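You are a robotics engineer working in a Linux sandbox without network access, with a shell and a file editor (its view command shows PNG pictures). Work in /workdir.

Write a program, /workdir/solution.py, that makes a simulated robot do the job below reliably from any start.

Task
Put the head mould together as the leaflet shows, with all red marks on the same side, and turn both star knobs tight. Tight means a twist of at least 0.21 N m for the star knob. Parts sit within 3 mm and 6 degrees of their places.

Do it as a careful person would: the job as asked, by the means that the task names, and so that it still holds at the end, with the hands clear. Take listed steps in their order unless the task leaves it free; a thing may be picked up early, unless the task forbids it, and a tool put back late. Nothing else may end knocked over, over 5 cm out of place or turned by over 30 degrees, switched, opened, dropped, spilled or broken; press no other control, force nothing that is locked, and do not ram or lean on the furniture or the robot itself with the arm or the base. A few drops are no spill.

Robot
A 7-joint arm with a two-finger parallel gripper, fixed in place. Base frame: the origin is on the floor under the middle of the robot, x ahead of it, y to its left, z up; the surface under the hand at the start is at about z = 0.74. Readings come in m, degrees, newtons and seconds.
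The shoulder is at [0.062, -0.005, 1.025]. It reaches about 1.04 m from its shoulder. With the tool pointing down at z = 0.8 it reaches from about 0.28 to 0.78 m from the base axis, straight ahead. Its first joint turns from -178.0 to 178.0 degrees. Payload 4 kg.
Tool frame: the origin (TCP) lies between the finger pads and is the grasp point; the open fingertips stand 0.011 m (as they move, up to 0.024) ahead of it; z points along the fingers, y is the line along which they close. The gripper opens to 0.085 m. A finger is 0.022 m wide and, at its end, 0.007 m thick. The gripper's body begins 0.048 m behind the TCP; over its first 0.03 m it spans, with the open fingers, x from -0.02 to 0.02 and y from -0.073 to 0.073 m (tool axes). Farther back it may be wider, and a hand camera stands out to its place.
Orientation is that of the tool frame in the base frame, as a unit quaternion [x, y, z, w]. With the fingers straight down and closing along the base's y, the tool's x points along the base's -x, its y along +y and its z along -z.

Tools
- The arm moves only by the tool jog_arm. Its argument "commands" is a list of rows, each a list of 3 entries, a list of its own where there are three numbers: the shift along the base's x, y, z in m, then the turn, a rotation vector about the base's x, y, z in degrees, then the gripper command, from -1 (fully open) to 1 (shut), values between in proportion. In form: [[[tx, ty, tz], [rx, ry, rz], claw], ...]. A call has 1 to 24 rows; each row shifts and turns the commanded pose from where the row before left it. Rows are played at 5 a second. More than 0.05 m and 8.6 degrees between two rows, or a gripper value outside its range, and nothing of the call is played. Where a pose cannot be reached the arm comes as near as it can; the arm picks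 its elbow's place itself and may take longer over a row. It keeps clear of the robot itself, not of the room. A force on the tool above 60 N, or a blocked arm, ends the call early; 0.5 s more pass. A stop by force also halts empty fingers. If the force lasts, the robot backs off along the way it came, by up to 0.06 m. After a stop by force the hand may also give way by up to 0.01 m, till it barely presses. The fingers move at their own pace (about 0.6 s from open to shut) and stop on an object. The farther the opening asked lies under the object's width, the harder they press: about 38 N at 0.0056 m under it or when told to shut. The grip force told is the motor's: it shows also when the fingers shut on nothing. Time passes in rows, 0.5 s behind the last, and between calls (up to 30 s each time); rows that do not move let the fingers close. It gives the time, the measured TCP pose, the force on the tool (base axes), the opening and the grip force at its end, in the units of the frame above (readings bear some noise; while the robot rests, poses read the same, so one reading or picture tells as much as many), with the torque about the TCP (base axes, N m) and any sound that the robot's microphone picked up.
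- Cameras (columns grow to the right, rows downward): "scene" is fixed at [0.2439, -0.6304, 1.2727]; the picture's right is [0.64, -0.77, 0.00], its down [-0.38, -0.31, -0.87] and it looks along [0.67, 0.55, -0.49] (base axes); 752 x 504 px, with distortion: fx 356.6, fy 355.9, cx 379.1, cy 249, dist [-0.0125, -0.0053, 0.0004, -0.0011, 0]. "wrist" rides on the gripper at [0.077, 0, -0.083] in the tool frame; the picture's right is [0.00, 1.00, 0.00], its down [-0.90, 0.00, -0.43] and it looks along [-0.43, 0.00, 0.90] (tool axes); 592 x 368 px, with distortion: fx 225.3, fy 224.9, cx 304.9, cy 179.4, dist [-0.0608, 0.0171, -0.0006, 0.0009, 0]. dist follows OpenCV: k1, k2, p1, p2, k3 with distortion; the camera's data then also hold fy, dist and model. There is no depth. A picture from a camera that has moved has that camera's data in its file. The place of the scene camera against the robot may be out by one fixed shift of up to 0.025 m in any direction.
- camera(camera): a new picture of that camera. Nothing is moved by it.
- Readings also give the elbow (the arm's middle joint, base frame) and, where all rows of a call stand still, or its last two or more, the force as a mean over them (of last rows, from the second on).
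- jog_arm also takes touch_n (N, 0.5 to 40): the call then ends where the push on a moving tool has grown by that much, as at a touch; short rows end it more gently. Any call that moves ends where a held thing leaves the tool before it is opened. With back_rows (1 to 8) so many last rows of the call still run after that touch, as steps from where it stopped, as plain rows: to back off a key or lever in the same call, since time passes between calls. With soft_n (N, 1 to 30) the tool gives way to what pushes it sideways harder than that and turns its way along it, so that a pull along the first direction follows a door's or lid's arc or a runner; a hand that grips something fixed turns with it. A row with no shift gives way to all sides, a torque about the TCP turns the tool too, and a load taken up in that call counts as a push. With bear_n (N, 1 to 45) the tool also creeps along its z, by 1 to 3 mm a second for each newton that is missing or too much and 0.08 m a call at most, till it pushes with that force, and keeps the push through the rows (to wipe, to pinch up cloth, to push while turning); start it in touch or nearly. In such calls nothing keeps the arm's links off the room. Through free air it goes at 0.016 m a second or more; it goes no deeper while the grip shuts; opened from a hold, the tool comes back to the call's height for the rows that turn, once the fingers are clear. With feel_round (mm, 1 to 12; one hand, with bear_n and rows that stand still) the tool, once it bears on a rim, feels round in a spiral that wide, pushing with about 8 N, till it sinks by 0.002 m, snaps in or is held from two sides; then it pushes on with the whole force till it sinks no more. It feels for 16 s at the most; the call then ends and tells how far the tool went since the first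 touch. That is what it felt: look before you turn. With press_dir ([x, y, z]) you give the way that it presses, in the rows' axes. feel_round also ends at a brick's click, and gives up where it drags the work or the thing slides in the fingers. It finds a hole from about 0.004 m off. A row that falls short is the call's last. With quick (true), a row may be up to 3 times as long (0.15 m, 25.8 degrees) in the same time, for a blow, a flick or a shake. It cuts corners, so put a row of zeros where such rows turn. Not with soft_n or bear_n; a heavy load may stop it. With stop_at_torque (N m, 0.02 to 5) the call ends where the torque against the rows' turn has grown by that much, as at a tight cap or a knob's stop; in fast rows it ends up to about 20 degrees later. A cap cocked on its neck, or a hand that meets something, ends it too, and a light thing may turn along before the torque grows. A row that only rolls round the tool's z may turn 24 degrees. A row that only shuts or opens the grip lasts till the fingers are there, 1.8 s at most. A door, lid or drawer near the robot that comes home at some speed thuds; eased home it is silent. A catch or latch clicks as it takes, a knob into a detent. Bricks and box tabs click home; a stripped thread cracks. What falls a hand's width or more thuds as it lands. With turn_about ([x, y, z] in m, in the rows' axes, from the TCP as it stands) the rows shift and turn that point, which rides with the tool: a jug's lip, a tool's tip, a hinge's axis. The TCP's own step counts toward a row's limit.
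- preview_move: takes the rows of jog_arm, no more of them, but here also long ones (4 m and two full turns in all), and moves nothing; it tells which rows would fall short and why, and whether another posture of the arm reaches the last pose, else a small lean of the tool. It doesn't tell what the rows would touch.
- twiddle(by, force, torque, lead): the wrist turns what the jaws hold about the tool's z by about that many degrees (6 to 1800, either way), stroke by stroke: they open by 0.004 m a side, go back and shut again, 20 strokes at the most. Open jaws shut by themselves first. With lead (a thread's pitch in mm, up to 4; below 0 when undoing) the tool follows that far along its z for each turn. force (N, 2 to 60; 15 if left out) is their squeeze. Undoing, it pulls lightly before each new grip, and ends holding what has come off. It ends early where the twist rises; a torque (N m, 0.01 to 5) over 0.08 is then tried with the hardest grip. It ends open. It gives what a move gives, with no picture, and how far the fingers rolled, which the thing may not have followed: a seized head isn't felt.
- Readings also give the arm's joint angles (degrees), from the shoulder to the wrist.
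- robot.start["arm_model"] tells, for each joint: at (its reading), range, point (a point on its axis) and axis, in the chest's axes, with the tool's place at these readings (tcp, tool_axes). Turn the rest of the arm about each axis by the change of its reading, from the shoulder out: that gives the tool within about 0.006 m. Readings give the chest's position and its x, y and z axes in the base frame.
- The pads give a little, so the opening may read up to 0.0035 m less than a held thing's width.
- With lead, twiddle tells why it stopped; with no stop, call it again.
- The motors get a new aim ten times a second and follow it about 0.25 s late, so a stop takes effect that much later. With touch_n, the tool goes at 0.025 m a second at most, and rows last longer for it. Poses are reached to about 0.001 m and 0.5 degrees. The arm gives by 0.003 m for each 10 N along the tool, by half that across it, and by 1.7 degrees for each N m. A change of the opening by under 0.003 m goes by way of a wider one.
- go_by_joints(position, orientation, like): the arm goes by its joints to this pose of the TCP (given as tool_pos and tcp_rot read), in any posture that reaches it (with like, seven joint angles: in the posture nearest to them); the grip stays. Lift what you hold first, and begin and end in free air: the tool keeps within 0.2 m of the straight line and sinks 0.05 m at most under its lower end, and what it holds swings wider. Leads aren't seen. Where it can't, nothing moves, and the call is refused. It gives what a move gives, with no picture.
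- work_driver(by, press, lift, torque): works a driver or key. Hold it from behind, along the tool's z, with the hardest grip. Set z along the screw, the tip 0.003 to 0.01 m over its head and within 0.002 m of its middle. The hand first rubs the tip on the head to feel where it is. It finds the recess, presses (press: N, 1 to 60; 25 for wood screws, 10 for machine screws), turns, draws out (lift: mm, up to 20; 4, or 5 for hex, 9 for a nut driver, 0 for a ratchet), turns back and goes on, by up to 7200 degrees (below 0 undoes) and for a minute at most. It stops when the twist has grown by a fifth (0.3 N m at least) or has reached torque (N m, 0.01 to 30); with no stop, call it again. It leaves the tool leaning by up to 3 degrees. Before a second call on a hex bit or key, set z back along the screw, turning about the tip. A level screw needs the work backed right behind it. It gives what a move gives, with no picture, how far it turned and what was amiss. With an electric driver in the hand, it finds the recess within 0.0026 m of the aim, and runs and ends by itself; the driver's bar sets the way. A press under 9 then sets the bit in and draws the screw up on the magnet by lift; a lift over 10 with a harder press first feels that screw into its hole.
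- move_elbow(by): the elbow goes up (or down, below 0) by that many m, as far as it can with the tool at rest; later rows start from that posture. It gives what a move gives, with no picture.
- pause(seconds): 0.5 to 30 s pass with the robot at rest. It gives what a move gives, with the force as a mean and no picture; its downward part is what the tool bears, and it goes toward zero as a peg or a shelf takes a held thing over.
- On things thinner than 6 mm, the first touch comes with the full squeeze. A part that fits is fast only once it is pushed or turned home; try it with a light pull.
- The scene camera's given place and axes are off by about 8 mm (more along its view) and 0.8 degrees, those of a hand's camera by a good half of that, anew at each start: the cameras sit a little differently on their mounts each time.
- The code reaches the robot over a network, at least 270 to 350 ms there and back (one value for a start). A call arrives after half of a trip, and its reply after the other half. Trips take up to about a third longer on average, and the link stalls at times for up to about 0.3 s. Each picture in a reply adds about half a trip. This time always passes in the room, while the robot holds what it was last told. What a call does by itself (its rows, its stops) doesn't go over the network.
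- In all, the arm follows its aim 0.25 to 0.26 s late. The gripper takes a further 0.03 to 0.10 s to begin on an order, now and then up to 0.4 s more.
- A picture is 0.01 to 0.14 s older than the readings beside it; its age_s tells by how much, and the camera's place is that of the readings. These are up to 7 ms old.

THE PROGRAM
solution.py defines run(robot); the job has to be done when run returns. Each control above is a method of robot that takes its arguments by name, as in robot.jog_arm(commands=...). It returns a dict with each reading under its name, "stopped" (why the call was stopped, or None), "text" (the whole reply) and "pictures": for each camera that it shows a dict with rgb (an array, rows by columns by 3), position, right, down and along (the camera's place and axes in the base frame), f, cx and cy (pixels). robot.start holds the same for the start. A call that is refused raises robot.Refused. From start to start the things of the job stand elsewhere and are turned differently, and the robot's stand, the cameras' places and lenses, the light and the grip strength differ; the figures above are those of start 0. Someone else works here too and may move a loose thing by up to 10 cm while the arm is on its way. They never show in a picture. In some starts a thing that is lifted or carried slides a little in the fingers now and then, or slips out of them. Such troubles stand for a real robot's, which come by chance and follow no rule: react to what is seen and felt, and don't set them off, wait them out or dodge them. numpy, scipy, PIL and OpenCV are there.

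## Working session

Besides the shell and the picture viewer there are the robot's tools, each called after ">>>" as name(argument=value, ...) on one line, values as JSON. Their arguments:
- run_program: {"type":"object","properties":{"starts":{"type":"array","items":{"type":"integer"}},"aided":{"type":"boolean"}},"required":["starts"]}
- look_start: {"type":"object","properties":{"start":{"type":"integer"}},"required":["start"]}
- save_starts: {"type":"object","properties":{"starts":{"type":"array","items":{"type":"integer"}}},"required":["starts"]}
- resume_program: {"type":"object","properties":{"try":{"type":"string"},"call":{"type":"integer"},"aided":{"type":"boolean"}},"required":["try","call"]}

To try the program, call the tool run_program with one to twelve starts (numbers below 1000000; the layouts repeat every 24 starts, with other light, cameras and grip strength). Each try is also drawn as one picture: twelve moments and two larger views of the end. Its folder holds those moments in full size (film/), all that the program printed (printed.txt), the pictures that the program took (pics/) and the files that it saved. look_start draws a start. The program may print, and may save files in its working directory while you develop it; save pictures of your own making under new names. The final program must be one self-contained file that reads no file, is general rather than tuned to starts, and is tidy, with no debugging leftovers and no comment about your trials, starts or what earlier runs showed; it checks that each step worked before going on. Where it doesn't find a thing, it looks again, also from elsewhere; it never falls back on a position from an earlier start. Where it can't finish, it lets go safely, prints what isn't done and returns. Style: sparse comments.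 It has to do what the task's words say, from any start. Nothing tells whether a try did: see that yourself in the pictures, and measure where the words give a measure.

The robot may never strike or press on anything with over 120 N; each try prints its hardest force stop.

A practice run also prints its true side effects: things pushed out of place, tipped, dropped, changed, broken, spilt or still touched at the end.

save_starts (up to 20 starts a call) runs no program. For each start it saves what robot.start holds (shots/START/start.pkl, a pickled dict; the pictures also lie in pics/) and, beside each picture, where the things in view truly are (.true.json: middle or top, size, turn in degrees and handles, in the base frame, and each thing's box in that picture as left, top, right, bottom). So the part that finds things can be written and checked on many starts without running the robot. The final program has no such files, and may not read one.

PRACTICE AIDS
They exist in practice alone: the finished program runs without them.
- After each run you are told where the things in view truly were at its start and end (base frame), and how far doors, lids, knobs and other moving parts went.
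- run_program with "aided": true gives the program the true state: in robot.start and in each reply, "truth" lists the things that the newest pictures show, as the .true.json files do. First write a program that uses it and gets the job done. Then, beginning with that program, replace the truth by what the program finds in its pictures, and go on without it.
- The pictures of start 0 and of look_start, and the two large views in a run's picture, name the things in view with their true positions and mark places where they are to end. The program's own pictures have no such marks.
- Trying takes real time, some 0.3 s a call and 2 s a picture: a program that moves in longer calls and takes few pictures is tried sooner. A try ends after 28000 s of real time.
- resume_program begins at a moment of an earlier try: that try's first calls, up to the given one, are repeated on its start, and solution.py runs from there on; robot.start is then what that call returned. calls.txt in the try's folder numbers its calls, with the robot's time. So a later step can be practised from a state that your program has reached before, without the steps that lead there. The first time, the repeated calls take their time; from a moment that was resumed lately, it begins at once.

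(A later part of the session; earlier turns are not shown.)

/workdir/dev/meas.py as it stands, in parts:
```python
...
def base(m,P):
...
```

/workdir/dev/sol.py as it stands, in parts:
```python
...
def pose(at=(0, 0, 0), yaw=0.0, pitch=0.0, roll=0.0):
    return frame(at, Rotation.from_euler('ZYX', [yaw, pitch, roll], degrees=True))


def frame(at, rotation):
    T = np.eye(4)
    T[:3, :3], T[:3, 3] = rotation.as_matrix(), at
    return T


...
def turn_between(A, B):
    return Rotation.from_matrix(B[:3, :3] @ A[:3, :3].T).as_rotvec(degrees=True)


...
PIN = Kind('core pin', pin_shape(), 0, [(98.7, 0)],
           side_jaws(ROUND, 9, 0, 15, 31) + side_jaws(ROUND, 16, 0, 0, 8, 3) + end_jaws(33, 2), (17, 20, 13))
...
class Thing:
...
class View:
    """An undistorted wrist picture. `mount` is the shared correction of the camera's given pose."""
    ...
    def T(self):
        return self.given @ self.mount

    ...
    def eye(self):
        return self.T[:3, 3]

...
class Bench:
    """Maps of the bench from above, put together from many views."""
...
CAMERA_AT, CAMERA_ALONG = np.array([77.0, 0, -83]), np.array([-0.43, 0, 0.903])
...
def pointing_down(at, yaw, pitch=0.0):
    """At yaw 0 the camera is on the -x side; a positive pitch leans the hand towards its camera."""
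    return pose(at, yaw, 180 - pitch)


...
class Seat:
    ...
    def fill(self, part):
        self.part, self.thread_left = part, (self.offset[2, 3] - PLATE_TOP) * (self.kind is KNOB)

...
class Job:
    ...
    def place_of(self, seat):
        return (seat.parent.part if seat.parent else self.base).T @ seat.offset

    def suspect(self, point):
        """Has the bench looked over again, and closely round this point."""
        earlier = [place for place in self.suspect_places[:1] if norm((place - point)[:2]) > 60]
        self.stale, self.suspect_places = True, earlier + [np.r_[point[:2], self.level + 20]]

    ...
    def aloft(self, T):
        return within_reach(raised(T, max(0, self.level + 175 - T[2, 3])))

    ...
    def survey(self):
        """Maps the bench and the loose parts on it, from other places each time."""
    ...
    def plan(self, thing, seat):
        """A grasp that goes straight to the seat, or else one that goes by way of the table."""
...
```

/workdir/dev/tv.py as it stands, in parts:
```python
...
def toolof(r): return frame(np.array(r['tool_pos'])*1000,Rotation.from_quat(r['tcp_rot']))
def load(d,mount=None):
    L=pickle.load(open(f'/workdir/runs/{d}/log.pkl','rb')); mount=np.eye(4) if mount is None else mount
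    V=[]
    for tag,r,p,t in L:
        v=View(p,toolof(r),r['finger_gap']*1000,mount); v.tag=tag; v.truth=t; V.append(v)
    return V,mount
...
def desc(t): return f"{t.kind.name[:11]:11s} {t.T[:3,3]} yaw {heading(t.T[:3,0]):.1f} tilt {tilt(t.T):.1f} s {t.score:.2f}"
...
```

>>> run_program(starts=[1000,1001,1002,1003,1004])

```text
start 1000: the program ran to its end; ended at 1290 s after 520 calls; force stops 0; side effects: none; picture: runs/027_start1000/film.png
truly, at the start (base frame, m): mould base middle [0.584, 0.059, 0.785], turned -88.0 degrees; core pin middle [0.766, 0.004, 0.756], turned -90.0 degrees; lower mould block middle [0.612, 0.348, 0.76], turned -95.0 degrees; upper mould block middle [0.466, 0.246, 0.752], turned 100.0 degrees; core pin middle [0.618, -0.208, 0.76], turned 29.0 degrees; lower mould block middle [0.616, 0.265, 0.76], turned -79.0 degrees; upper mould block middle [0.705, 0.304, 0.756], turned 140.0 degrees; clamp plate middle [0.692, 0.054, 0.745], turned -90.0 degrees; sprue bush middle [0.498, 0.037, 0.763], turned 151.0 degrees; star knob middle [0.678, -0.24, 0.75], turned 8.0 degrees; star knob middle [0.488, -0.087, 0.75], turned 136.0 degrees; pin tray middle [0.565, -0.244, 0.748], turned -75.0 degrees; drilled block middle [0.75, -0.11, 0.75], turned -90.0 degrees; leaflet middle [0.913, -0.006, 0.873], turned -89.0 degrees
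truly, at the end (base frame, m): mould base middle [0.584, 0.059, 0.785], turned -87.0 degrees; lower mould block middle [0.586, 0.026, 0.774], turned -87.0 degrees; upper mould block middle [0.582, 0.092, 0.796], turned -87.0 degrees; lower mould block middle [0.582, 0.092, 0.774], turned -87.0 degrees; upper mould block middle [0.586, 0.025, 0.796], turned -87.0 degrees; clamp plate middle [0.584, 0.059, 0.813], turned 93.0 degrees; sprue bush middle [0.584, 0.059, 0.805], turned 139.0 degrees; star knob middle [0.587, -0.014, 0.828], turned 3.0 degrees; star knob middle [0.581, 0.132, 0.828], turned -129.0 degrees; drilled block middle [0.75, -0.11, 0.75], turned -90.0 degrees; pin tray middle [0.565, -0.244, 0.748], turned -75.0 degrees; leaflet middle [0.913, -0.006, 0.873], turned -89.0 degrees; block tray middle [0.654, 0.308, 0.748], turned -87.0 degrees
Setback: the star knob is not where it was.
The mould is together and tight.

start 1001: the program ran to its end; ended at 1441 s after 599 calls; force stops 0; side effects: none; picture: runs/027_start1001/film.png
truly, at the start (base frame, m): mould base middle [0.464, 0.036, 0.785], turned -55.0 degrees; core pin middle [0.627, -0.218, 0.76], turned 27.0 degrees; lower mould block middle [0.608, 0.34, 0.76], turned -93.0 degrees; upper mould block middle [0.687, 0.348, 0.756], turned -79.0 degrees; core pin middle [0.743, -0.205, 0.756], turned 171.0 degrees; lower mould block middle [0.615, 0.257, 0.76], turned -77.0 degrees; upper mould block middle [0.529, 0.203, 0.752], turned 83.0 degrees; clamp plate middle [0.628, 0.066, 0.745], turned -112.0 degrees; sprue bush middle [0.752, 0.156, 0.763], turned 66.0 degrees; star knob middle [0.709, -0.346, 0.75], turned 9.0 degrees; star knob middle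 [0.441, -0.23, 0.75], turned -177.0 degrees; block tray middle [0.651, 0.302, 0.748], turned -85.0 degrees
truly, at the end (base frame, m): mould base middle [0.464, 0.036, 0.785], turned -55.0 degrees; lower mould block middle [0.484, 0.009, 0.774], turned -55.0 degrees; upper mould block middle [0.484, 0.009, 0.796], turned -54.0 degrees; lower mould block middle [0.445, 0.063, 0.774], turned -55.0 degrees; upper mould block middle [0.445, 0.063, 0.796], turned -55.0 degrees; clamp plate middle [0.464, 0.036, 0.813], turned -55.0 degrees; sprue bush middle [0.464, 0.036, 0.805], turned 0.0 degrees; star knob middle [0.507, -0.023, 0.828], turned 122.0 degrees; star knob middle [0.422, 0.096, 0.828], turned -29.0 degrees; block tray middle [0.651, 0.302, 0.748], turned -85.0 degrees; pin tray middle [0.61, -0.2, 0.748], turned -90.0 degrees; drilled block middle [0.75, -0.11, 0.75], turned -90.0 degrees
Setback: the upper block slipped out of the fingers.
Setback: the clamp plate is not where it was.
The mould is together and tight.

start 1002: the program ran to its end; ended at 1304 s after 549 calls; force stops 0; side effects: none; picture: runs/027_start1002/film.png
truly, at the start (base frame, m): mould base middle [0.519, 0.104, 0.785], turned 179.0 degrees; core pin middle [0.57, 0.01, 0.756], turned 141.0 degrees; lower mould block middle [0.559, 0.38, 0.76], turned -121.0 degrees; upper mould block middle [0.607, 0.301, 0.756], turned -93.0 degrees; core pin middle [0.631, -0.067, 0.756], turned 70.0 degrees; lower mould block middle [0.526, 0.303, 0.76], turned -105.0 degrees; upper mould block middle [0.769, 0.255, 0.752], turned 72.0 degrees; clamp plate middle [0.734, 0.036, 0.745], turned -101.0 degrees; sprue bush middle [0.663, 0.105, 0.763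], turned -95.0 degrees; star knob middle [0.382, -0.173, 0.75], turned 33.0 degrees; star knob middle [0.433, -0.016, 0.75], turned -127.0 degrees; block tray middle [0.579, 0.326, 0.748], turned -113.0 degrees
truly, at the end (base frame, m): mould base middle [0.519, 0.104, 0.785], turned 179.0 degrees; lower mould block middle [0.552, 0.103, 0.774], turned 179.0 degrees; upper mould block middle [0.552, 0.103, 0.796], turned 179.0 degrees; lower mould block middle [0.486, 0.104, 0.774], turned 179.0 degrees; upper mould block middle [0.486, 0.104, 0.796], turned 179.0 degrees; clamp plate middle [0.519, 0.104, 0.813], turned -1.0 degrees; sprue bush middle [0.519, 0.103, 0.805], turned -151.0 degrees; star knob middle [0.446, 0.105, 0.828], turned 123.0 degrees; star knob middle [0.592, 0.103, 0.828], turned -99.0 degrees; block tray middle [0.579, 0.326, 0.748], turned -113.0 degrees; drilled block middle [0.75, -0.11, 0.75], turned -90.0 degrees; leaflet middle [0.919, 0.05, 0.873], turned -90.0 degrees; pin tray middle [0.61, -0.2, 0.748], turned -90.0 degrees
Setback: the upper block slipped out of the fingers.
The mould is together and tight.

start 1003: the program ran to its end; ended at 1277 s after 552 calls; force stops 0; side effects: none; picture: runs/027_start1003/film.png
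truly, at the start (base frame, m): mould base middle [0.636, 0.01, 0.785], turned -98.0 degrees; core pin middle [0.545, -0.206, 0.756], turned 52.0 degrees; lower mould block middle [0.665, 0.339, 0.76], turned -100.0 degrees; upper mould block middle [0.399, 0.082, 0.752], turned 44.0 degrees; core pin middle [0.432, -0.153, 0.756], turned 145.0 degrees; lower mould block middle [0.662, 0.255, 0.76], turned -84.0 degrees; upper mould block middle [0.512, 0.112, 0.752], turned 132.0 degrees; clamp plate middle [0.756, 0.058, 0.745], turned -91.0 degrees; sprue bush middle [0.806, -0.208, 0.763], turned -90.0 degrees; star knob middle [0.826, -0.382, 0.75], turned -105.0 degrees; star knob middle [0.448, -0.009, 0.75], turned 157.0 degrees; pin tray middle [0.66, -0.25, 0.748], turned -90.0 degrees
truly, at the end (base frame, m): mould base middle [0.635, 0.01, 0.785], turned -98.0 degrees; lower mould block middle [0.631, -0.023, 0.774], turned -98.0 degrees; upper mould block middle [0.631, -0.023, 0.796], turned -98.0 degrees; lower mould block middle [0.64, 0.042, 0.774], turned -98.0 degrees; upper mould block middle [0.64, 0.042, 0.796], turned -98.0 degrees; clamp plate middle [0.636, 0.01, 0.813], turned 82.0 degrees; sprue bush middle [0.636, 0.009, 0.805], turned -143.0 degrees; star knob middle [0.625, -0.063, 0.828], turned -77.0 degrees; star knob middle [0.645, 0.082, 0.828], turned 157.0 degrees; block tray middle [0.703, 0.295, 0.748], turned -92.0 degrees; leaflet middle [0.953, -0.013, 0.873], turned -93.0 degrees; drilled block middle [0.8, -0.16, 0.75], turned -90.0 degrees; pin tray middle [0.66, -0.25, 0.748], turned -90.0 degrees
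The mould is together and tight.

start 1004: the program ran to its end; ended at 1183 s after 470 calls; force stops 0; side effects: none; picture: runs/027_start1004/film.png
truly, at the start (base frame, m): mould base middle [0.587, -0.034, 0.785], turned -5.0 degrees; core pin middle [0.611, -0.284, 0.76], turned 141.0 degrees; lower mould block middle [0.671, 0.297, 0.76], turned -90.0 degrees; upper mould block middle [0.453, 0.081, 0.752], turned 119.0 degrees; core pin middle [0.48, -0.22, 0.756], turned -56.0 degrees; lower mould block middle [0.682, 0.214, 0.76], turned -74.0 degrees; upper mould block middle [0.807, 0.023, 0.752], turned 176.0 degrees; clamp plate middle [0.735, 0.0, 0.745], turned -93.0 degrees; sprue bush middle [0.651, -0.122, 0.763], turned -162.0 degrees; star knob middle [0.423, -0.255, 0.75], turned 141.0 degrees; star knob middle [0.596, -0.434, 0.75], turned 70.0 degrees
truly, at the end (base frame, m): mould base middle [0.587, -0.034, 0.785], turned -5.0 degrees; lower mould block middle [0.62, -0.037, 0.774], turned -5.0 degrees; upper mould block middle [0.554, -0.031, 0.796], turned -5.0 degrees; lower mould block middle [0.555, -0.031, 0.774], turned -5.0 degrees; upper mould block middle [0.619, -0.038, 0.796], turned -5.0 degrees; clamp plate middle [0.587, -0.034, 0.813], turned -5.0 degrees; sprue bush middle [0.587, -0.034, 0.805], turned 54.0 degrees; star knob middle [0.515, -0.027, 0.828], turned 142.0 degrees; star knob middle [0.66, -0.041, 0.828], turned -172.0 degrees; pin tray middle [0.66, -0.25, 0.748], turned -90.0 degrees; drilled block middle [0.8, -0.16, 0.75], turned -90.0 degrees; block tray middle [0.716, 0.261, 0.748], turned -82.0 degrees
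The mould is together and tight.
```

View /workdir/runs/027_start1000/film.png

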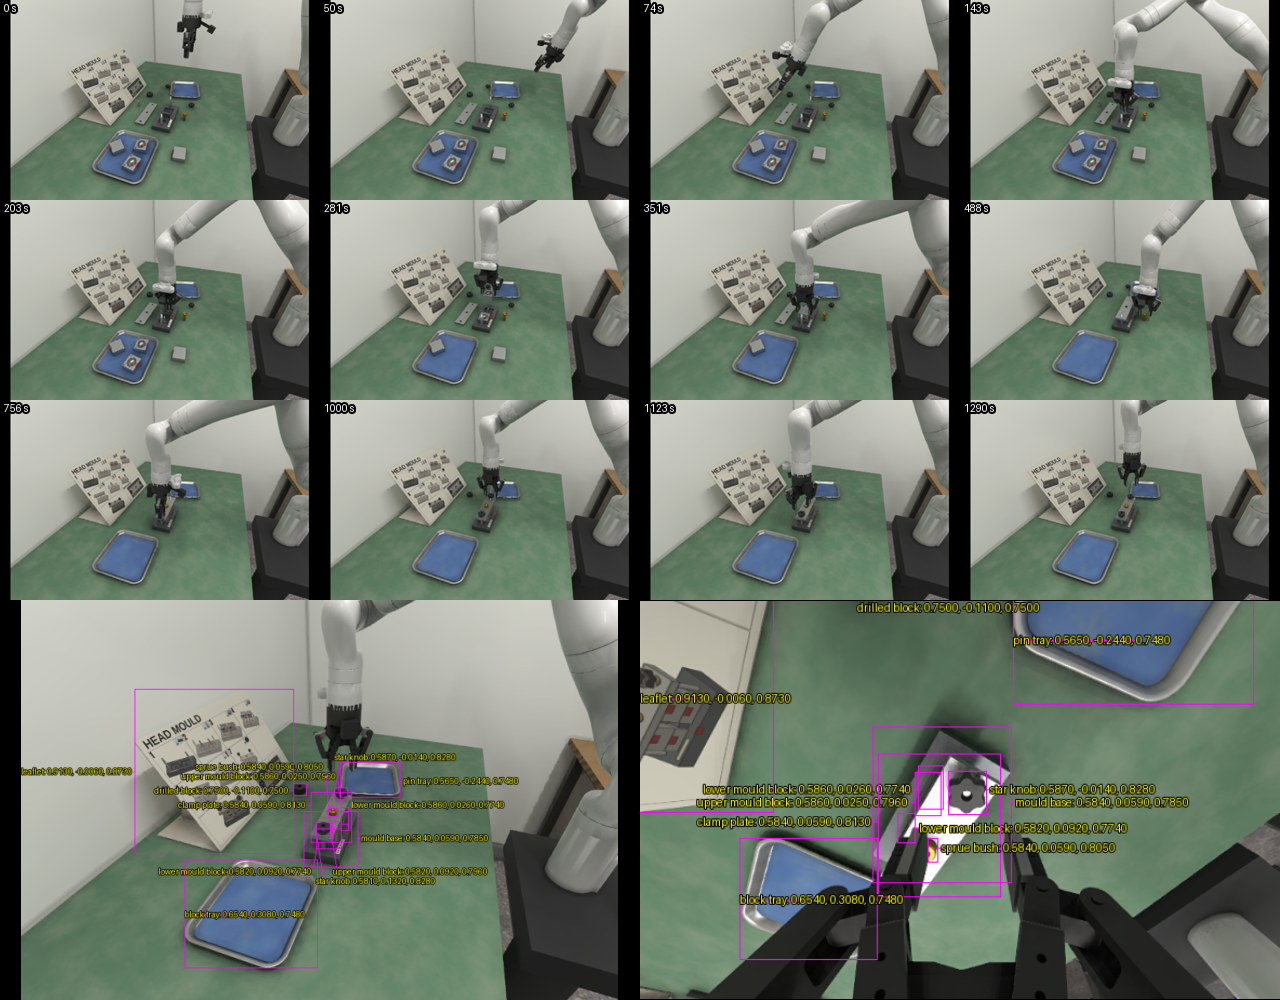

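```bash
cd /workdir; sed -n 120,192p dev/src/b_parts.py; ls runs/027_start1000/film; tail -12 runs/027_start1000/calls.txt | cut -c1-260
```

```text
    period: its symmetry about z, 0 if it is round
    lying:  (pitch, roll) of the ways in which it can lie other than upright
    lows:   heights of the fingertips over its foot when it stands, best first
    twins:  the turns of it that have much the same outline
    """

    def __init__(self, name, shape, period, lying=(), jaws=(), lows=(), twins=(np.eye(4),)):
        self.name, self.shape, self.period = name, shape, period
        self.jaws, self.lows, self.twins = jaws, lows, twins
        self.spins = range(0, 360, period or 15)
        self.points = np.vstack([shape.edges[:, :3], *shape.solids()])
        self.size = np.ptp(self.points, axis=0)
        self.centre = np.array([0, 0, self.size[2] / 2])
        self.rests = [self.rest(pitch, roll) for pitch, roll in [(0, 0), *lying]]
        self.step = 4 if self.size[0] > 100 else 10

    def rest(self, pitch, roll):
        T = pose(pitch=pitch, roll=roll) @ pose(-self.centre)
        return raised(T, -apply(T, self.points)[:, 2].min())

    def headings(self, attitude):
        """The attitude's rotation matrix in all distinct turns about the vertical."""
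        period = self.period if abs(attitude[2, 2]) > 0.9999 else 360
        return np.array([(pose(yaw=yaw) @ attitude)[:3, :3] for yaw in range(0, max(period, 1), self.step)])

    def attitudes(self):
        for zenith in range(0, 181 if len(self.rests) > 1 else 50, self.step):
            count = max(1, round(self.period * np.sin(np.radians(zenith)) / (1.25 * self.step)))
            for azimuth in np.linspace(0, self.period, count, endpoint=False):
                yield pose(pitch=zenith) @ pose(yaw=azimuth)

    def skin(self):
        """A few well spread points of its surface, from its centre."""
        points = np.vstack([self.points, self.shape.spots[:, :3]]) - self.centre
        distances, chosen = norm(points, axis=1) + 1000, []
        for _ in range(64):
            chosen.append(points[distances.argmax()])
            distances = np.minimum(distances, norm(points - chosen[-1], axis=1))
        return np.array(chosen)


BLOCK_SIDES = [(90, 0), (-90, 0), (0, 90), (0, -90), (180, 0)]
ROUND = range(0, 360, 15)
BASE = Kind('mould base', base_shape(), 360)
PIN = Kind('core pin', pin_shape(), 0, [(98.7, 0)],
           side_jaws(ROUND, 9, 0, 15, 31) + side_jaws(ROUND, 16, 0, 0, 8, 3) + end_jaws(33, 2), (17, 20, 13))
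LOWER = Kind('lower block', block_shape(26, True), 360, BLOCK_SIDES, block_jaws(26), (11, 15, 18), block_twins(26))
UPPER = Kind('upper block', block_shape(24, False), 360, BLOCK_SIDES, block_jaws(24), (3, 9, 14, 17), block_twins(24))
PLATE = Kind('clamp plate', plate_shape(), 180, [], side_jaws((90, 270), 48, 8, 0, 10), (1.3,))
BUSH = Kind('sprue bush', bush_shape(), 0, [(83.7, 0), (180, 0)],
            side_jaws(ROUND, 20, 0, 36, 47) + side_jaws(ROUND, 12, 0, 4, 28, 3) + end_jaws(47, 8), (32, 37.5))
KNOB = Kind('star knob', knob_shape(), 60, [(0, 90), (180, 0), (0, 54)],
            side_jaws(range(30, 360, 60), 28, 12, 7.5, 19.5) + side_jaws(range(0, 360, 60), 31, 2, 7.5, 19.5, 6)
            + end_jaws(19.5, 12), (4, 9, 13))


class Thing:
    def __init__(self, kind, T):
        self.kind, self.T = kind, T
        self.edges, self.score, self.evidence = 1.0, 1.0, 0.0

    @property
    def centre(self):
        return apply(self.T, self.kind.centre)

    @property
    def points(self):
        return apply(self.T, self.kind.points)

    def hides(self, points, eye):
        back = inv(self.T)
        return self.kind.shape.hides(apply(back, points), apply(back, eye), skin=-1.0)
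00_0s.png
01_50s.png
02_74s.png
03_143s.png
04_203s.png
05_281s.png
06_351s.png
07_488s.png
08_756s.png
09_1000s.png
10_1123s.png
11_1290s.png
509 1263.2 s camera
510 1265.7 s jog_arm
511 1267.8 s jog_arm
512 1269.1 s jog_arm
513 1270.3 s jog_arm
514 1271.6 s jog_arm
515 1272.8 s jog_arm
516 1274.1 s jog_arm
517 1275.3 s jog_arm
518 1276.6 s jog_arm
519 1288.5 s twiddle
520 1289.9 s jog_arm
```

>>> run_program(starts=[1005,1006,1007,1008,1009,1010])

```text
start 1005: the program ran to its end; ended at 1219 s after 489 calls; force stops 0; side effects: none; picture: runs/028_start1005/film.png
truly, at the start (base frame, m): mould base middle [0.453, 0.08, 0.785], turned -168.0 degrees; core pin middle [0.721, -0.011, 0.756], turned -104.0 degrees; lower mould block middle [0.477, 0.364, 0.76], turned -87.0 degrees; upper mould block middle [0.572, 0.364, 0.756], turned 171.0 degrees; core pin middle [0.527, -0.03, 0.756], turned 110.0 degrees; lower mould block middle [0.493, 0.282, 0.76], turned -71.0 degrees; upper mould block middle [0.666, 0.317, 0.752], turned 64.0 degrees; clamp plate middle [0.701, 0.111, 0.745], turned -86.0 degrees; sprue bush middle [0.641, 0.079, 0.763], turned -33.0 degrees; star knob middle [0.509, -0.247, 0.754], turned -161.0 degrees; star knob middle [0.728, -0.208, 0.75], turned 24.0 degrees; pin tray middle [0.539, -0.234, 0.748], turned -98.0 degrees
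truly, at the end (base frame, m): mould base middle [0.453, 0.079, 0.785], turned -168.0 degrees; lower mould block middle [0.421, 0.073, 0.774], turned -167.0 degrees; upper mould block middle [0.485, 0.087, 0.796], turned -168.0 degrees; lower mould block middle [0.485, 0.086, 0.774], turned -168.0 degrees; upper mould block middle [0.421, 0.073, 0.796], turned -168.0 degrees; clamp plate middle [0.453, 0.079, 0.813], turned 12.0 degrees; sprue bush middle [0.452, 0.079, 0.805], turned -109.0 degrees; star knob middle [0.524, 0.095, 0.828], turned -46.0 degrees; star knob middle [0.381, 0.064, 0.828], turned -50.0 degrees; block tray middle [0.524, 0.331, 0.748], turned -79.0 degrees; pin tray middle [0.539, -0.234, 0.748], turned -98.0 degrees; drilled block middle [0.75, -0.11, 0.75], turned -90.0 degrees
Setback: the clamp plate is not where it was.
The mould is together and tight.

start 1006: the program ran to its end; ended at 1217 s after 521 calls; force stops 0; side effects: none; picture: runs/028_start1006/film.png
truly, at the start (base frame, m): mould base middle [0.53, 0.107, 0.785], turned -164.0 degrees; core pin middle [0.573, -0.203, 0.76], turned 3.0 degrees; lower mould block middle [0.578, 0.4, 0.76], turned -100.0 degrees; upper mould block middle [0.746, 0.328, 0.752], turned 104.0 degrees; core pin middle [0.678, -0.168, 0.76], turned 6.0 degrees; lower mould block middle [0.574, 0.316, 0.76], turned -84.0 degrees; upper mould block middle [0.654, 0.313, 0.756], turned -98.0 degrees; clamp plate middle [0.716, 0.05, 0.745], turned -66.0 degrees; sprue bush middle [0.496, -0.03, 0.763], turned 42.0 degrees; star knob middle [0.803, -0.185, 0.75], turned 86.0 degrees; star knob middle [0.461, -0.213, 0.75], turned -152.0 degrees; pin tray middle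 [0.61, -0.2, 0.748], turned -90.0 degrees; drilled block middle [0.75, -0.11, 0.75], turned -90.0 degrees
truly, at the end (base frame, m): mould base middle [0.53, 0.107, 0.785], turned -164.0 degrees; lower mould block middle [0.562, 0.116, 0.774], turned -164.0 degrees; upper mould block middle [0.498, 0.098, 0.796], turned -166.0 degrees; lower mould block middle [0.498, 0.098, 0.774], turned -165.0 degrees; upper mould block middle [0.562, 0.116, 0.796], turned -164.0 degrees; clamp plate middle [0.53, 0.108, 0.813], turned -164.0 degrees; sprue bush middle [0.53, 0.107, 0.805], turned -63.0 degrees; star knob middle [0.46, 0.087, 0.828], turned -171.0 degrees; star knob middle [0.6, 0.127, 0.828], turned -80.0 degrees; block tray middle [0.616, 0.357, 0.748], turned -92.0 degrees; leaflet middle [0.9, 0.064, 0.873], turned -90.0 degrees; drilled block middle [0.75, -0.11, 0.75], turned -90.0 degrees; pin tray middle [0.61, -0.2, 0.748], turned -90.0 degrees
The mould is together and tight.

start 1007: the program ran to its end; ended at 1178 s after 485 calls; force stops 0; side effects: none; picture: runs/028_start1007/film.png
truly, at the start (base frame, m): mould base middle [0.538, 0.046, 0.785], turned -63.0 degrees; core pin middle [0.73, -0.238, 0.756], turned 91.0 degrees; lower mould block middle [0.34, 0.228, 0.756], turned 84.0 degrees; upper mould block middle [0.77, 0.053, 0.752], turned -53.0 degrees; core pin middle [0.76, -0.158, 0.756], turned 27.0 degrees; lower mould block middle [0.597, 0.292, 0.76], turned -91.0 degrees; upper mould block middle [0.699, 0.3, 0.756], turned -13.0 degrees; clamp plate middle [0.677, 0.058, 0.745], turned -103.0 degrees; sprue bush middle [0.696, -0.069, 0.763], turned -45.0 degrees; star knob middle [0.489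, -0.116, 0.75], turned -27.0 degrees; star knob middle [0.551, -0.153, 0.754], turned 77.0 degrees; pin tray middle [0.61, -0.2, 0.748], turned -90.0 degrees
truly, at the end (base frame, m): mould base middle [0.537, 0.046, 0.785], turned -62.0 degrees; lower mould block middle [0.522, 0.075, 0.774], turned -62.0 degrees; upper mould block middle [0.552, 0.017, 0.796], turned -63.0 degrees; lower mould block middle [0.552, 0.017, 0.774], turned -63.0 degrees; upper mould block middle [0.522, 0.075, 0.796], turned -62.0 degrees; clamp plate middle [0.537, 0.045, 0.813], turned -62.0 degrees; sprue bush middle [0.537, 0.045, 0.805], turned 149.0 degrees; star knob middle [0.504, 0.11, 0.828], turned -88.0 degrees; star knob middle [0.571, -0.019, 0.828], turned 25.0 degrees; block tray middle [0.643, 0.327, 0.748], turned -99.0 degrees; drilled block middle [0.75, -0.11, 0.75], turned -90.0 degrees; pin tray middle [0.61, -0.2, 0.748], turned -90.0 degrees; leaflet middle [0.919, 0.05, 0.873], turned -90.0 degrees
The mould is together and tight.

start 1008: the program ran to its end; ended at 1220 s after 500 calls; force stops 0; side effects: none; picture: runs/028_start1008/film.png
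truly, at the start (base frame, m): mould base middle [0.621, 0.038, 0.785], turned 84.0 degrees; core pin middle [0.669, -0.268, 0.76], turned -140.0 degrees; lower mould block middle [0.578, 0.321, 0.76], turned -95.0 degrees; upper mould block middle [0.674, 0.237, 0.756], turned 151.0 degrees; core pin middle [0.673, -0.203, 0.76], turned 71.0 degrees; lower mould block middle [0.582, 0.237, 0.76], turned -79.0 degrees; upper mould block middle [0.805, 0.195, 0.752], turned 19.0 degrees; clamp plate middle [0.78, 0.029, 0.745], turned -90.0 degrees; sprue bush middle [0.531, -0.115, 0.763], turned -88.0 degrees; star knob middle [0.528, 0.119, 0.75], turned 128.0 degrees; star knob middle [0.497, 0.033, 0.75], turned -21.0 degrees; block tray middle [0.62, 0.281, 0.748], turned -87.0 degrees
truly, at the end (base frame, m): mould base middle [0.621, 0.038, 0.785], turned 84.0 degrees; lower mould block middle [0.624, 0.071, 0.774], turned 84.0 degrees; upper mould block middle [0.617, 0.006, 0.796], turned 84.0 degrees; lower mould block middle [0.617, 0.006, 0.774], turned 84.0 degrees; upper mould block middle [0.623, 0.071, 0.796], turned 85.0 degrees; clamp plate middle [0.621, 0.038, 0.813], turned 84.0 degrees; sprue bush middle [0.621, 0.038, 0.805], turned -106.0 degrees; star knob middle [0.628, 0.111, 0.828], turned 107.0 degrees; star knob middle [0.613, -0.034, 0.828], turned -35.0 degrees; pin tray middle [0.655, -0.197, 0.748], turned -94.0 degrees; drilled block middle [0.8, -0.11, 0.75], turned -90.0 degrees; block tray middle [0.62, 0.281, 0.748], turned -87.0 degrees; leaflet middle [0.957, 0.087, 0.873], turned -89.0 degrees
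Setback: the upper block slipped out of the fingers.
The mould is together and tight.

start 1009: the program ran to its end; ended at 1460 s after 596 calls; force stops 0; side effects: none; picture: runs/028_start1009/film.png
truly, at the start (base frame, m): mould base middle [0.461, 0.087, 0.785], turned -96.0 degrees; core pin middle [0.749, -0.047, 0.756], turned -74.0 degrees; lower mould block middle [0.58, 0.347, 0.76], turned -98.0 degrees; upper mould block middle [0.764, 0.201, 0.752], turned -21.0 degrees; core pin middle [0.447, -0.347, 0.756], turned -131.0 degrees; lower mould block middle [0.58, 0.263, 0.76], turned -82.0 degrees; upper mould block middle [0.442, 0.232, 0.752], turned 48.0 degrees; clamp plate middle [0.685, 0.05, 0.745], turned -93.0 degrees; sprue bush middle [0.793, -0.071, 0.763], turned -179.0 degrees; star knob middle [0.568, 0.006, 0.75], turned -11.0 degrees; star knob middle [0.745, -0.215, 0.75], turned 132.0 degrees; pin tray middle [0.61, -0.2, 0.748], turned -90.0 degrees; drilled block middle [0.75, -0.11, 0.75], turned -90.0 degrees
truly, at the end (base frame, m): mould base middle [0.461, 0.087, 0.785], turned -96.0 degrees; lower mould block middle [0.457, 0.054, 0.774], turned -96.0 degrees; upper mould block middle [0.457, 0.054, 0.796], turned -96.0 degrees; lower mould block middle [0.464, 0.12, 0.774], turned -96.0 degrees; upper mould block middle [0.464, 0.12, 0.796], turned -96.0 degrees; clamp plate middle [0.46, 0.088, 0.813], turned 84.0 degrees; sprue bush middle [0.46, 0.088, 0.805], turned -108.0 degrees; star knob middle [0.468, 0.16, 0.828], turned -11.0 degrees; star knob middle [0.453, 0.015, 0.828], turned -7.0 degrees; block tray middle [0.62, 0.305, 0.748], turned -90.0 degrees; pin tray middle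 [0.61, -0.2, 0.748], turned -90.0 degrees; drilled block middle [0.75, -0.11, 0.75], turned -90.0 degrees
Setback: the core pin slipped out of the fingers.
The mould is together and tight.

start 1010: the program ran to its end; ended at 811 s after 350 calls; force stops 0; side effects: none; picture: runs/028_start1010/film.png
truly, at the start (base frame, m): mould base middle [0.533, 0.031, 0.785], turned -180.0 degrees; core pin middle [0.617, -0.06, 0.756], turned -49.0 degrees; lower mould block middle [0.58, 0.247, 0.76], turned -98.0 degrees; upper mould block middle [0.384, 0.122, 0.752], turned 94.0 degrees; core pin middle [0.43, -0.231, 0.756], turned -15.0 degrees; lower mould block middle [0.58, 0.163, 0.76], turned -82.0 degrees; upper mould block middle [0.771, 0.173, 0.752], turned -172.0 degrees; clamp plate middle [0.692, -0.042, 0.745], turned -87.0 degrees; sprue bush middle [0.723, -0.316, 0.763], turned -43.0 degrees; star knob middle [0.771, 0.094, 0.75], turned -77.0 degrees; star knob middle [0.457, -0.069, 0.75], turned 63.0 degrees; pin tray middle [0.525, -0.229, 0.748], turned -94.0 degrees; drilled block middle [0.75, -0.21, 0.75], turned -90.0 degrees
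truly, at the end (base frame, m): mould base middle [0.533, 0.031, 0.785], turned -180.0 degrees; core pin middle [0.566, 0.031, 0.766], turned -139.0 degrees; lower mould block middle [0.58, 0.247, 0.76], turned -98.0 degrees; upper mould block middle [0.384, 0.122, 0.752], turned 94.0 degrees; core pin middle [0.498, 0.025, 0.762], turned -124.0 degrees; lower mould block middle [0.58, 0.163, 0.76], turned -82.0 degrees; upper mould block middle [0.771, 0.173, 0.752], turned -172.0 degrees; clamp plate middle [0.692, -0.042, 0.745], turned -87.0 degrees; sprue bush middle [0.723, -0.316, 0.763], turned -43.0 degrees; star knob middle [0.771, 0.094, 0.75], turned -77.0 degrees; star knob middle [0.457, -0.069, 0.75], turned 63.0 degrees; pin tray middle [0.526, -0.229, 0.748], turned -94.0 degrees; drilled block middle [0.75, -0.21, 0.75], turned -90.0 degrees
Setback: the core pin slipped out of the fingers.
Setback: the hand could not rise.
Setback: no core pin was found that the hand can take.
Setback: no core pin was found that the hand can take.
Setback: no core pin was found that the hand can take.
Setback: no core pin was found that the hand can take.
Setback: no core pin was found that the hand can take.
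Setback: no core pin was found that the hand can take.
Not done: 1 x core pin not fitted, 2 x lower block not fitted, 2 x upper block not fitted, 1 x clamp plate not fitted, 1 x sprue bush not fitted, 2 x star knob not fitted, star knobs not tight.
```

```bash
cd /workdir; ls runs/028_start1010/pics | grep -c png; ls runs/028_start1010/pics | head -70 | tr '\n' ' '; sed -n 75,135p runs/028_start1010/calls.txt | tr '\n' ';'; cat dev/mont.py; sed -n 1,119p dev/src/b_parts.py
```

```text
111
000_scene.json 000_scene.png 000_wrist.json 000_wrist.png 004_wrist.json 004_wrist.png 008_wrist.json 008_wrist.png 012_wrist.json 012_wrist.png 016_wrist.json 016_wrist.png 020_wrist.json 020_wrist.png 024_wrist.json 024_wrist.png 028_wrist.json 028_wrist.png 031_wrist.json 031_wrist.png 035_wrist.json 035_wrist.png 039_wrist.json 039_wrist.png 042_wrist.json 042_wrist.png 046_wrist.json 046_wrist.png 050_wrist.json 050_wrist.png 053_wrist.json 053_wrist.png 059_wrist.json 059_wrist.png 061_wrist.json 061_wrist.png 073_wrist.json 073_wrist.png 078_wrist.json 078_wrist.png 087_wrist.json 087_wrist.png 094_wrist.json 094_wrist.png 096_wrist.json 096_wrist.png 110_wrist.json 110_wrist.png 113_wrist.json 113_wrist.png 117_wrist.json 117_wrist.png 120_wrist.json 120_wrist.png 124_wrist.json 124_wrist.png 127_wrist.json 127_wrist.png 130_wrist.json 130_wrist.png 134_wrist.json 134_wrist.png 137_wrist.json 137_wrist.png 140_wrist.json 140_wrist.png 143_wrist.json 143_wrist.png 147_wrist.json 147_wrist.png 75 171.6 s camera;76 173.5 s jog_arm;77 173.9 s camera;78 175.2 s jog_arm;79 177.8 s jog_arm;80 179.1 s jog_arm;81 180.3 s jog_arm;82 181.6 s jog_arm;83 182.8 s jog_arm;84 188.2 s jog_arm;85 189.3 s jog_arm;86 190.8 s jog_arm;87 197.2 s go_by_joints;88 198.9 s jog_arm;89 199.2 s camera;90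 205.6 s go_by_joints;91 206.6 s jog_arm;92 206.9 s camera;93 211.6 s go_by_joints;94 212.7 s jog_arm;95 213.0 s camera;96 219.6 s go_by_joints;97 220.6 s jog_arm;98 221.0 s camera;99 229.1 s go_by_joints;100 230.2 s jog_arm;101 230.5 s camera;102 233.2 s go_by_joints;103 234.2 s jog_arm;104 234.5 s camera;105 237.1 s go_by_joints;106 238.2 s jog_arm;107 238.6 s camera;108 241.1 s go_by_joints;109 242.2 s jog_arm;110 242.5 s camera;111 245.5 s go_by_joints;112 246.6 s jog_arm;113 246.9 s camera;114 249.1 s go_by_joints;115 250.2 s jog_arm;116 250.5 s camera;117 252.8 s go_by_joints;118 253.8 s jog_arm;119 254.2 s camera;120 256.4 s go_by_joints;121 257.5 s jog_arm;122 257.9 s camera;123 260.7 s go_by_joints;124 262.5 s jog_arm;125 262.9 s camera;126 300.8 s go_by_joints;127 301.9 s jog_arm;128 302.3 s camera;129 308.7 s go_by_joints;130 309.7 s jog_arm;131 310.1 s camera;132 314.8 s go_by_joints;133 315.8 s jog_arm;134 316.1 s camera;135 322.6 s go_by_joints;import cv2,sys,numpy as np,os
def mont(files,out,cols=2,scale=1.,rot=True,crop=None):
    ims=[]
    for f in files:
        im=cv2.imread(f) if isinstance(f,str) else f
        if crop: im=im[crop[1]:crop[3],crop[0]:crop[2]]
        if rot: im=im[::-1,::-1]
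        im=cv2.resize(im,None,fx=scale,fy=scale,interpolation=cv2.INTER_CUBIC if scale>1 else cv2.INTER_AREA)
        if isinstance(f,str): cv2.putText(im,os.path.basename(f)[:12],(3,14),0,0.5,(0,255,255),1)
        ims.append(im)
    h=max(i.shape[0] for i in ims);w=max(i.shape[1] for i in ims)
    ims=[np.pad(i,((0,h-i.shape[0]),(0,w-i.shape[1]),(0,0))) for i in ims]
    while len(ims)%cols: ims.append(ims[0]*0)
    cv2.imwrite(out,np.vstack([np.hstack(ims[i:i+cols]) for i in range(0,len(ims),cols)]))
if __name__=='__main__':
    import argparse
    p=argparse.ArgumentParser();p.add_argument('f',nargs='+');p.add_argument('-o',default='/tmp/a.png');p.add_argument('-c',type=int,default=2);p.add_argument('-s',type=float,default=1);p.add_argument('-n',action='store_true');p.add_argument('--crop',type=int,nargs=4)
    a=p.parse_args();mont(a.f,a.o,a.c,a.s,not a.n,a.crop)
# ---------------------------------------------------------------- the parts

def base_shape():
    s = Shape(4.0)
    s.cage(0, 26, 180, 84)
    s.solid(0, 0, 0, 18, 180, 84)
    s.solid(0, 0, 0, 40, 10.4, 40)
    s.rectangle(0, 0, 40, 10.4, 40)
    s.rectangle(-48.3, -33, 26, 48.7, 9.3)
    for side in (-1, 1):
        s.solid(0, side * 32.8, 0, 26, 180, 18.4)
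        s.solid(side * 74.8, 0, 0, 26, 30.4, 84)
        s.rectangle(side * 33, 0, 26, 53.2, 47.2)
        s.ring(side * 33, 0, 18, 17.2)
        s.rod(side * 73, 0, 26, 77, 10)
        s.rod(side * 73, 0, 77, 90, 8)
        s.ring(side * 73, 0, 91.3, 5.9)
    s.paint(GREY, (0, 0, 1), (-80, -40, 0, 40, 80), [34], [26])
    s.paint(GREY, (0, 0, 1), (-82, 40, 80), [-33], [26])
    s.paint(RED, (0, 0, 1), (-5, -2, 2, 5), [-40.7], [26])
    return s


def pin_shape():
    s = Shape(2.0)
    s.rod(0, 0, 0, 8, 16, STEEL)
    s.rod(0, 0, 8, 31, 9, STEEL)
    for z, diameter in ((0, 16), (8, 16), (33, 6), (33, 6.3), (33, 6.6)):
        s.ring(0, 0, z, diameter)
    s.paint(STEEL, (0, 0, 1), (-4.3, 4.3), (-4.3, 4.3), [8])
    s.paint(STEEL, (0, 0, 1), (-1, 1), (-1, 1), [33])
    s.paint(STEEL, (0, 0, -1), (-3, 3), (-3, 3), [0])
    return s


def block_shape(height, cavity_up):
    s = Shape(3.0)
    s.cage(0, height, 52, 46)
    s.solid(0, 0, 0, height, 52, 46)
    s.ring(0, 0, height if cavity_up else 0, 39, squash=0.833)
    for side in (-1, 1):
        z = height * (side > 0)
        s.paint(STEEL, (0, 0, side), (-21, 21), (-18, -9, 9), [z])
        s.paint(STEEL, (side, 0, 0), [side * 26], (-17, 0, 17), (6, 18))
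        s.paint(STEEL, (0, side, 0), (-20, 20), [side * 23], (6, 12, 18))
        if cavity_up:
            s.rod(side * 20.5, 17.5, height, height + 5, 5)
            s.ring(side * 20.5, 17.5, height + 6, 4)
    for side, end in itertools.product((-1, 1), repeat=2):
        colour, z = RED if side < end else GREY, height * (end > 0)
        s.paint(colour, (0, 0, end), (-6, -2, 2, 6), [side * 21.7], [z])
        s.paint(colour, (0, side, 0), (-5, 0, 5), [side * 23], [z - 5 * end])
    return s


def plate_shape():
    s = Shape(4.0)
    s.cage(0, 10, 176, 48)
    s.solid(0, 0, 0, 10, 176, 48)
    for z, side in ((0, -1), (10, 1)):
        for x, diameter in ((-73, 11), (0, 13), (73, 11)):
            s.ring(x, 0, z, diameter)
        s.paint(STEEL, (0, 0, side), (-82, -45, 0, 45, 82), (-17, 17), [z])
    return s


def bush_shape():
    s = Shape(2.0)
    s.rod(0, 0, 0, 36, 12, BRASS)
    s.rod(0, 0, 36, 47, 20, BRASS)
    for z, diameter in ((0, 11), (36, 20), (47, 20), (47, 9.6)):
        s.ring(0, 0, z, diameter)
    s.paint(BRASS, (0, 0, 1), (-5, 5), (-5, 5), [47])
    return s


def knob_shape():
    s = Shape(2.0)
    s.rod(0, 0, 0, 7.2, 17)
    s.paint(BRASS, (0, 0, -1), (-4.4, 4.4), (-4.4, 4.4), [0])
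    s.ring(0, 0, 0, 17)
    s.rod(0, 0, 7.2, 19.5, 23.6)
    for angle in range(0, 360, 60):
        x, y, _ = direction(angle) * 11.2
        s.rod(x, y, 7.2, 19.5, 8.6)
        s.paint(DARK, (0, 0, 1), [x], [y], [19.5])
        s.paint(DARK, direction(angle), [x * 1.39], [y * 1.39], (11, 16))
    for z in (7.2, 19.5):
        s.ring(0, 0, z, 27.5, lobes=1.8)
    for z in (0, 19.5):
        s.ring(0, 0, z, 8.3)
    return s


Jaw = collections.namedtuple('Jaw', 'along width patch cost')


def side_jaws(angles, width, breadth, bottom, top, cost=0.0):
    """Lines along which the pads can close on a part, each with the patch that they hold."""
    patch = corners((0, -breadth / 2, bottom), (0, breadth / 2, top))
    return [Jaw(direction(angle), width, apply(pose(yaw=angle), patch), cost) for angle in angles]


def end_jaws(length, breadth):
    patch = corners((-breadth / 2, -breadth / 2, length / 2), (breadth / 2, breadth / 2, length / 2))
    return [Jaw(np.array([0, 0, side]), length, patch, 3) for side in (-1, 1)]


def block_jaws(height):
    return side_jaws((90, 270), 46, 52, 0, height) + side_jaws((0, 180), 52, 46, 0, height, 0.3) + end_jaws(height, 46)


def block_twins(height):
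    return [np.eye(4), pose(yaw=180), pose((0, 0, height), pitch=180), pose((0, 0, height), roll=180)]


class Kind:
    """A sort of part.
```

```bash
cd /workdir/runs/028_start1010/pics; python3 /workdir/dev/mont.py 094_wrist.png 096_wrist.png 110_wrist.png 113_wrist.png 117_wrist.png 120_wrist.png -c 2 -s 1.1; cat 110_wrist.json; sed -n 60,88p ../calls.txt | tr '\n' ';'
```

```text
{"position": [0.4825, -0.0054, 1.0145], "right": [-0.8997, 0.4364, 0.0015], "down": [0.4293, 0.8843, 0.1835], "along": [0.0788, 0.1657, -0.983], "f": 225.3, "cx": 304.9, "cy": 179.4, "fy": 224.9, "dist": [-0.0608, 0.0171, -0.0006, 0.0009, 0], "model": "radial", "age_s": 0.031}60 143.0 s jog_arm;61 144.4 s jog_arm;62 144.8 s camera;63 146.2 s jog_arm;64 147.4 s jog_arm;65 148.6 s jog_arm;66 150.8 s jog_arm;67 152.3 s jog_arm;68 153.8 s jog_arm;69 154.8 s jog_arm;70 155.1 s camera;71 161.9 s jog_arm;72 163.6 s jog_arm;73 170.2 s go_by_joints;74 171.3 s jog_arm;75 171.6 s camera;76 173.5 s jog_arm;77 173.9 s camera;78 175.2 s jog_arm;79 177.8 s jog_arm;80 179.1 s jog_arm;81 180.3 s jog_arm;82 181.6 s jog_arm;83 182.8 s jog_arm;84 188.2 s jog_arm;85 189.3 s jog_arm;86 190.8 s jog_arm;87 197.2 s go_by_joints;88 198.9 s jog_arm;
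```

View /tmp/a.png

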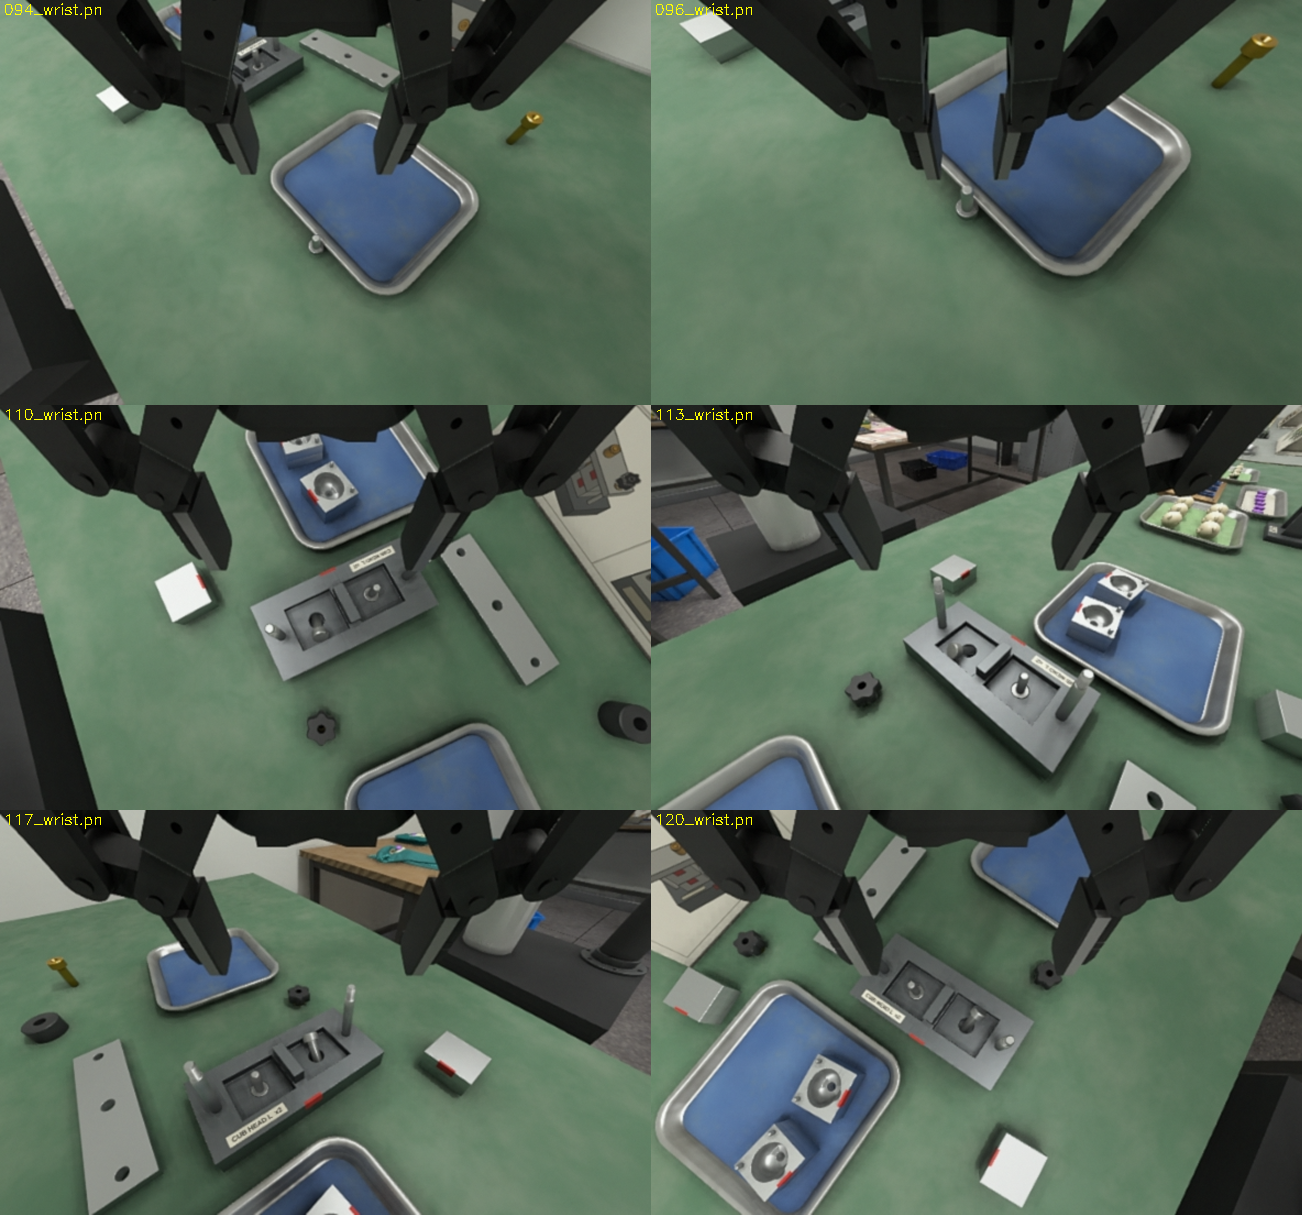

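```bash
cd /workdir/dev; cat > tpics.py <<'E'
from tv import *
import json,glob
st=pickle.load(open('/workdir/shots/0/start.pkl','rb'))
def camT(p): return frame(np.array(p['position'])*1000,Rotation.from_matrix(np.array([p['right'],p['down'],p['along']]).T))
CT=inv(toolof(st))@camT(st['pictures']['wrist'])
class R: start=st; Refused=ValueError
def files(d): return sorted(glob.glob(f'/workdir/runs/{d}/pics/*_wrist.png'))[1:]
def pv(f,mount,gap=85):
    p=json.load(open(f[:-3]+'json')); p['rgb']=cv2.imread(f)[...,::-1]
    return View(p,camT(p)@inv(CT),gap,mount)
def job(d):
    j=Job(R); j.F=files(d); j.pos=0
    def view_from(eye,yaw,pitch,back=0.):
        target=j.aloft(pointing_down(eye,yaw,pitch)@pose(-CAMERA_AT-back*CAMERA_ALONG))
        v=pv(j.F[j.pos],j.arm.mount)
        if norm((v.tool-target)[:3,3])>45 or norm(turn_between(v.tool,target))>8: return []
        j.pos+=1; return [v]
    j.view_from=view_from
    return j
E
cat > /tmp/a.py <<'E'
from tpics import *
j=job('028_start1010'); j.survey(); print(j.pos,desc(j.base))
for t in j.loose: print(desc(t))
j.loose=[t for t in j.loose if t.kind is not PIN]
j.seats[0].fill(Thing(PIN,j.place_of(j.seats[0])))
j.pos=[i for i,f in enumerate(j.F) if '110_' in f][0]
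v=pv(j.F[j.pos],np.eye(4)); p=v.eye+v.T[:3,2]*(760-v.eye[2])/v.T[2,2]; print(p)
j.suspect(np.array([500,31,0.]))
oc=Bench.choose
def ch(s,w,c):
    for t in sorted(c,key=lambda t:-t.evidence)[:8]: print('   ',desc(t),t.centre,round(t.edges,2),round(t.evidence))
    return oc(s,w,c)
Bench.choose=ch
j.survey(); print(j.pos)
for t in j.loose: print(desc(t),t.centre)
pickle.dump((j.arm.mount,j.base.T,[(t.kind.name,t.T) for t in j.loose]),open('/tmp/s1010.pkl','wb'))
for t in j.loose:
    if t.kind is PIN: print(j.plan(t,j.seats[1]))
E
./py /tmp/a.py
```

```text
14 mould base  [533.49  31.06 739.54] yaw -180.0 tilt 0.0 s 0.72
clamp plate [692.78 -42.43 739.54] yaw 93.0 tilt 0.0 s 0.81
lower block [580.34 162.82 743.65] yaw -81.9 tilt 0.0 s 0.63
lower block [580.42 246.93 743.41] yaw -98.0 tilt 0.0 s 0.62
upper block [383.9  121.32 739.44] yaw 93.4 tilt 0.0 s 0.55
upper block [771.79 172.96 739.76] yaw -172.0 tilt 0.0 s 0.50
core pin    [617.3  -60.34 739.54] yaw -0.3 tilt 0.0 s 0.57
star knob   [456.67 -68.88 739.53] yaw 3.5 tilt 0.0 s 0.49
sprue bush  [ 723.96 -315.99  739.5 ] yaw -0.5 tilt 0.0 s 0.49
star knob   [771.44  94.33 739.57] yaw 43.4 tilt 0.0 s 0.48
core pin    [ 430.09 -231.06  739.73] yaw 0.0 tilt 0.0 s 0.48
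[502.9   37.51 760.  ]
    core pin    [495.54  11.42 770.68] yaw -67.5 tilt 120.4 s 0.18 [498.04  25.43 762.33] 0.29 0
    core pin    [576.16  65.26 768.79] yaw -149.3 tilt 97.0 s 0.18 [592.51  64.5  766.77] 0.32 0
    core pin    [495.82  10.99 758.75] yaw 90.0 tilt 21.7 s 0.16 [496.49  17.07 774.08] 0.22 -1
    core pin    [528.48 273.81 739.55] yaw 0.0 tilt 0.0 s 0.02 [528.48 273.81 756.05] 0.16 -4
    core pin    [709.76 176.37 752.31] yaw -90.6 tilt 98.0 s 0.08 [709.94 192.71 750.  ] 0.27 -4
    core pin    [527.94 258.8  739.51] yaw 0.0 tilt 0.0 s 0.07 [527.94 258.8  756.01] 0.23 -4
    core pin    [527.12 240.17 747.89] yaw -89.8 tilt 98.4 s 0.04 [527.1  256.49 745.48] 0.24 -5
    core pin    [527.05 226.54 747.75] yaw -90.2 tilt 98.6 s 0.03 [527.09 242.86 745.29] 0.22 -6
25
clamp plate [692.74 -42.51 739.65] yaw 93.0 tilt 0.0 s 0.76 [692.74 -42.51 744.65]
lower block [580.44 163.03 743.68] yaw -82.0 tilt 0.0 s 0.60 [580.44 163.03 759.68]
lower block [580.52 247.34 743.4 ] yaw -98.0 tilt 0.0 s 0.56 [580.52 247.34 759.4 ]
upper block [383.98 121.34 739.44] yaw 93.5 tilt 0.0 s 0.58 [383.98 121.34 751.44]
upper block [772.04 173.5  739.79] yaw -172.0 tilt 0.0 s 0.45 [772.04 173.5  751.79]
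star knob   [456.72 -69.13 739.39] yaw 4.0 tilt 0.0 s 0.46 [456.72 -69.13 749.14]
sprue bush  [ 724.59 -317.76  739.46] yaw -0.6 tilt 0.0 s 0.30 [ 724.59 -317.76  762.96]
star knob   [772.5   94.66 739.57] yaw 43.1 tilt 0.0 s 0.42 [772.5   94.66 749.32]
```

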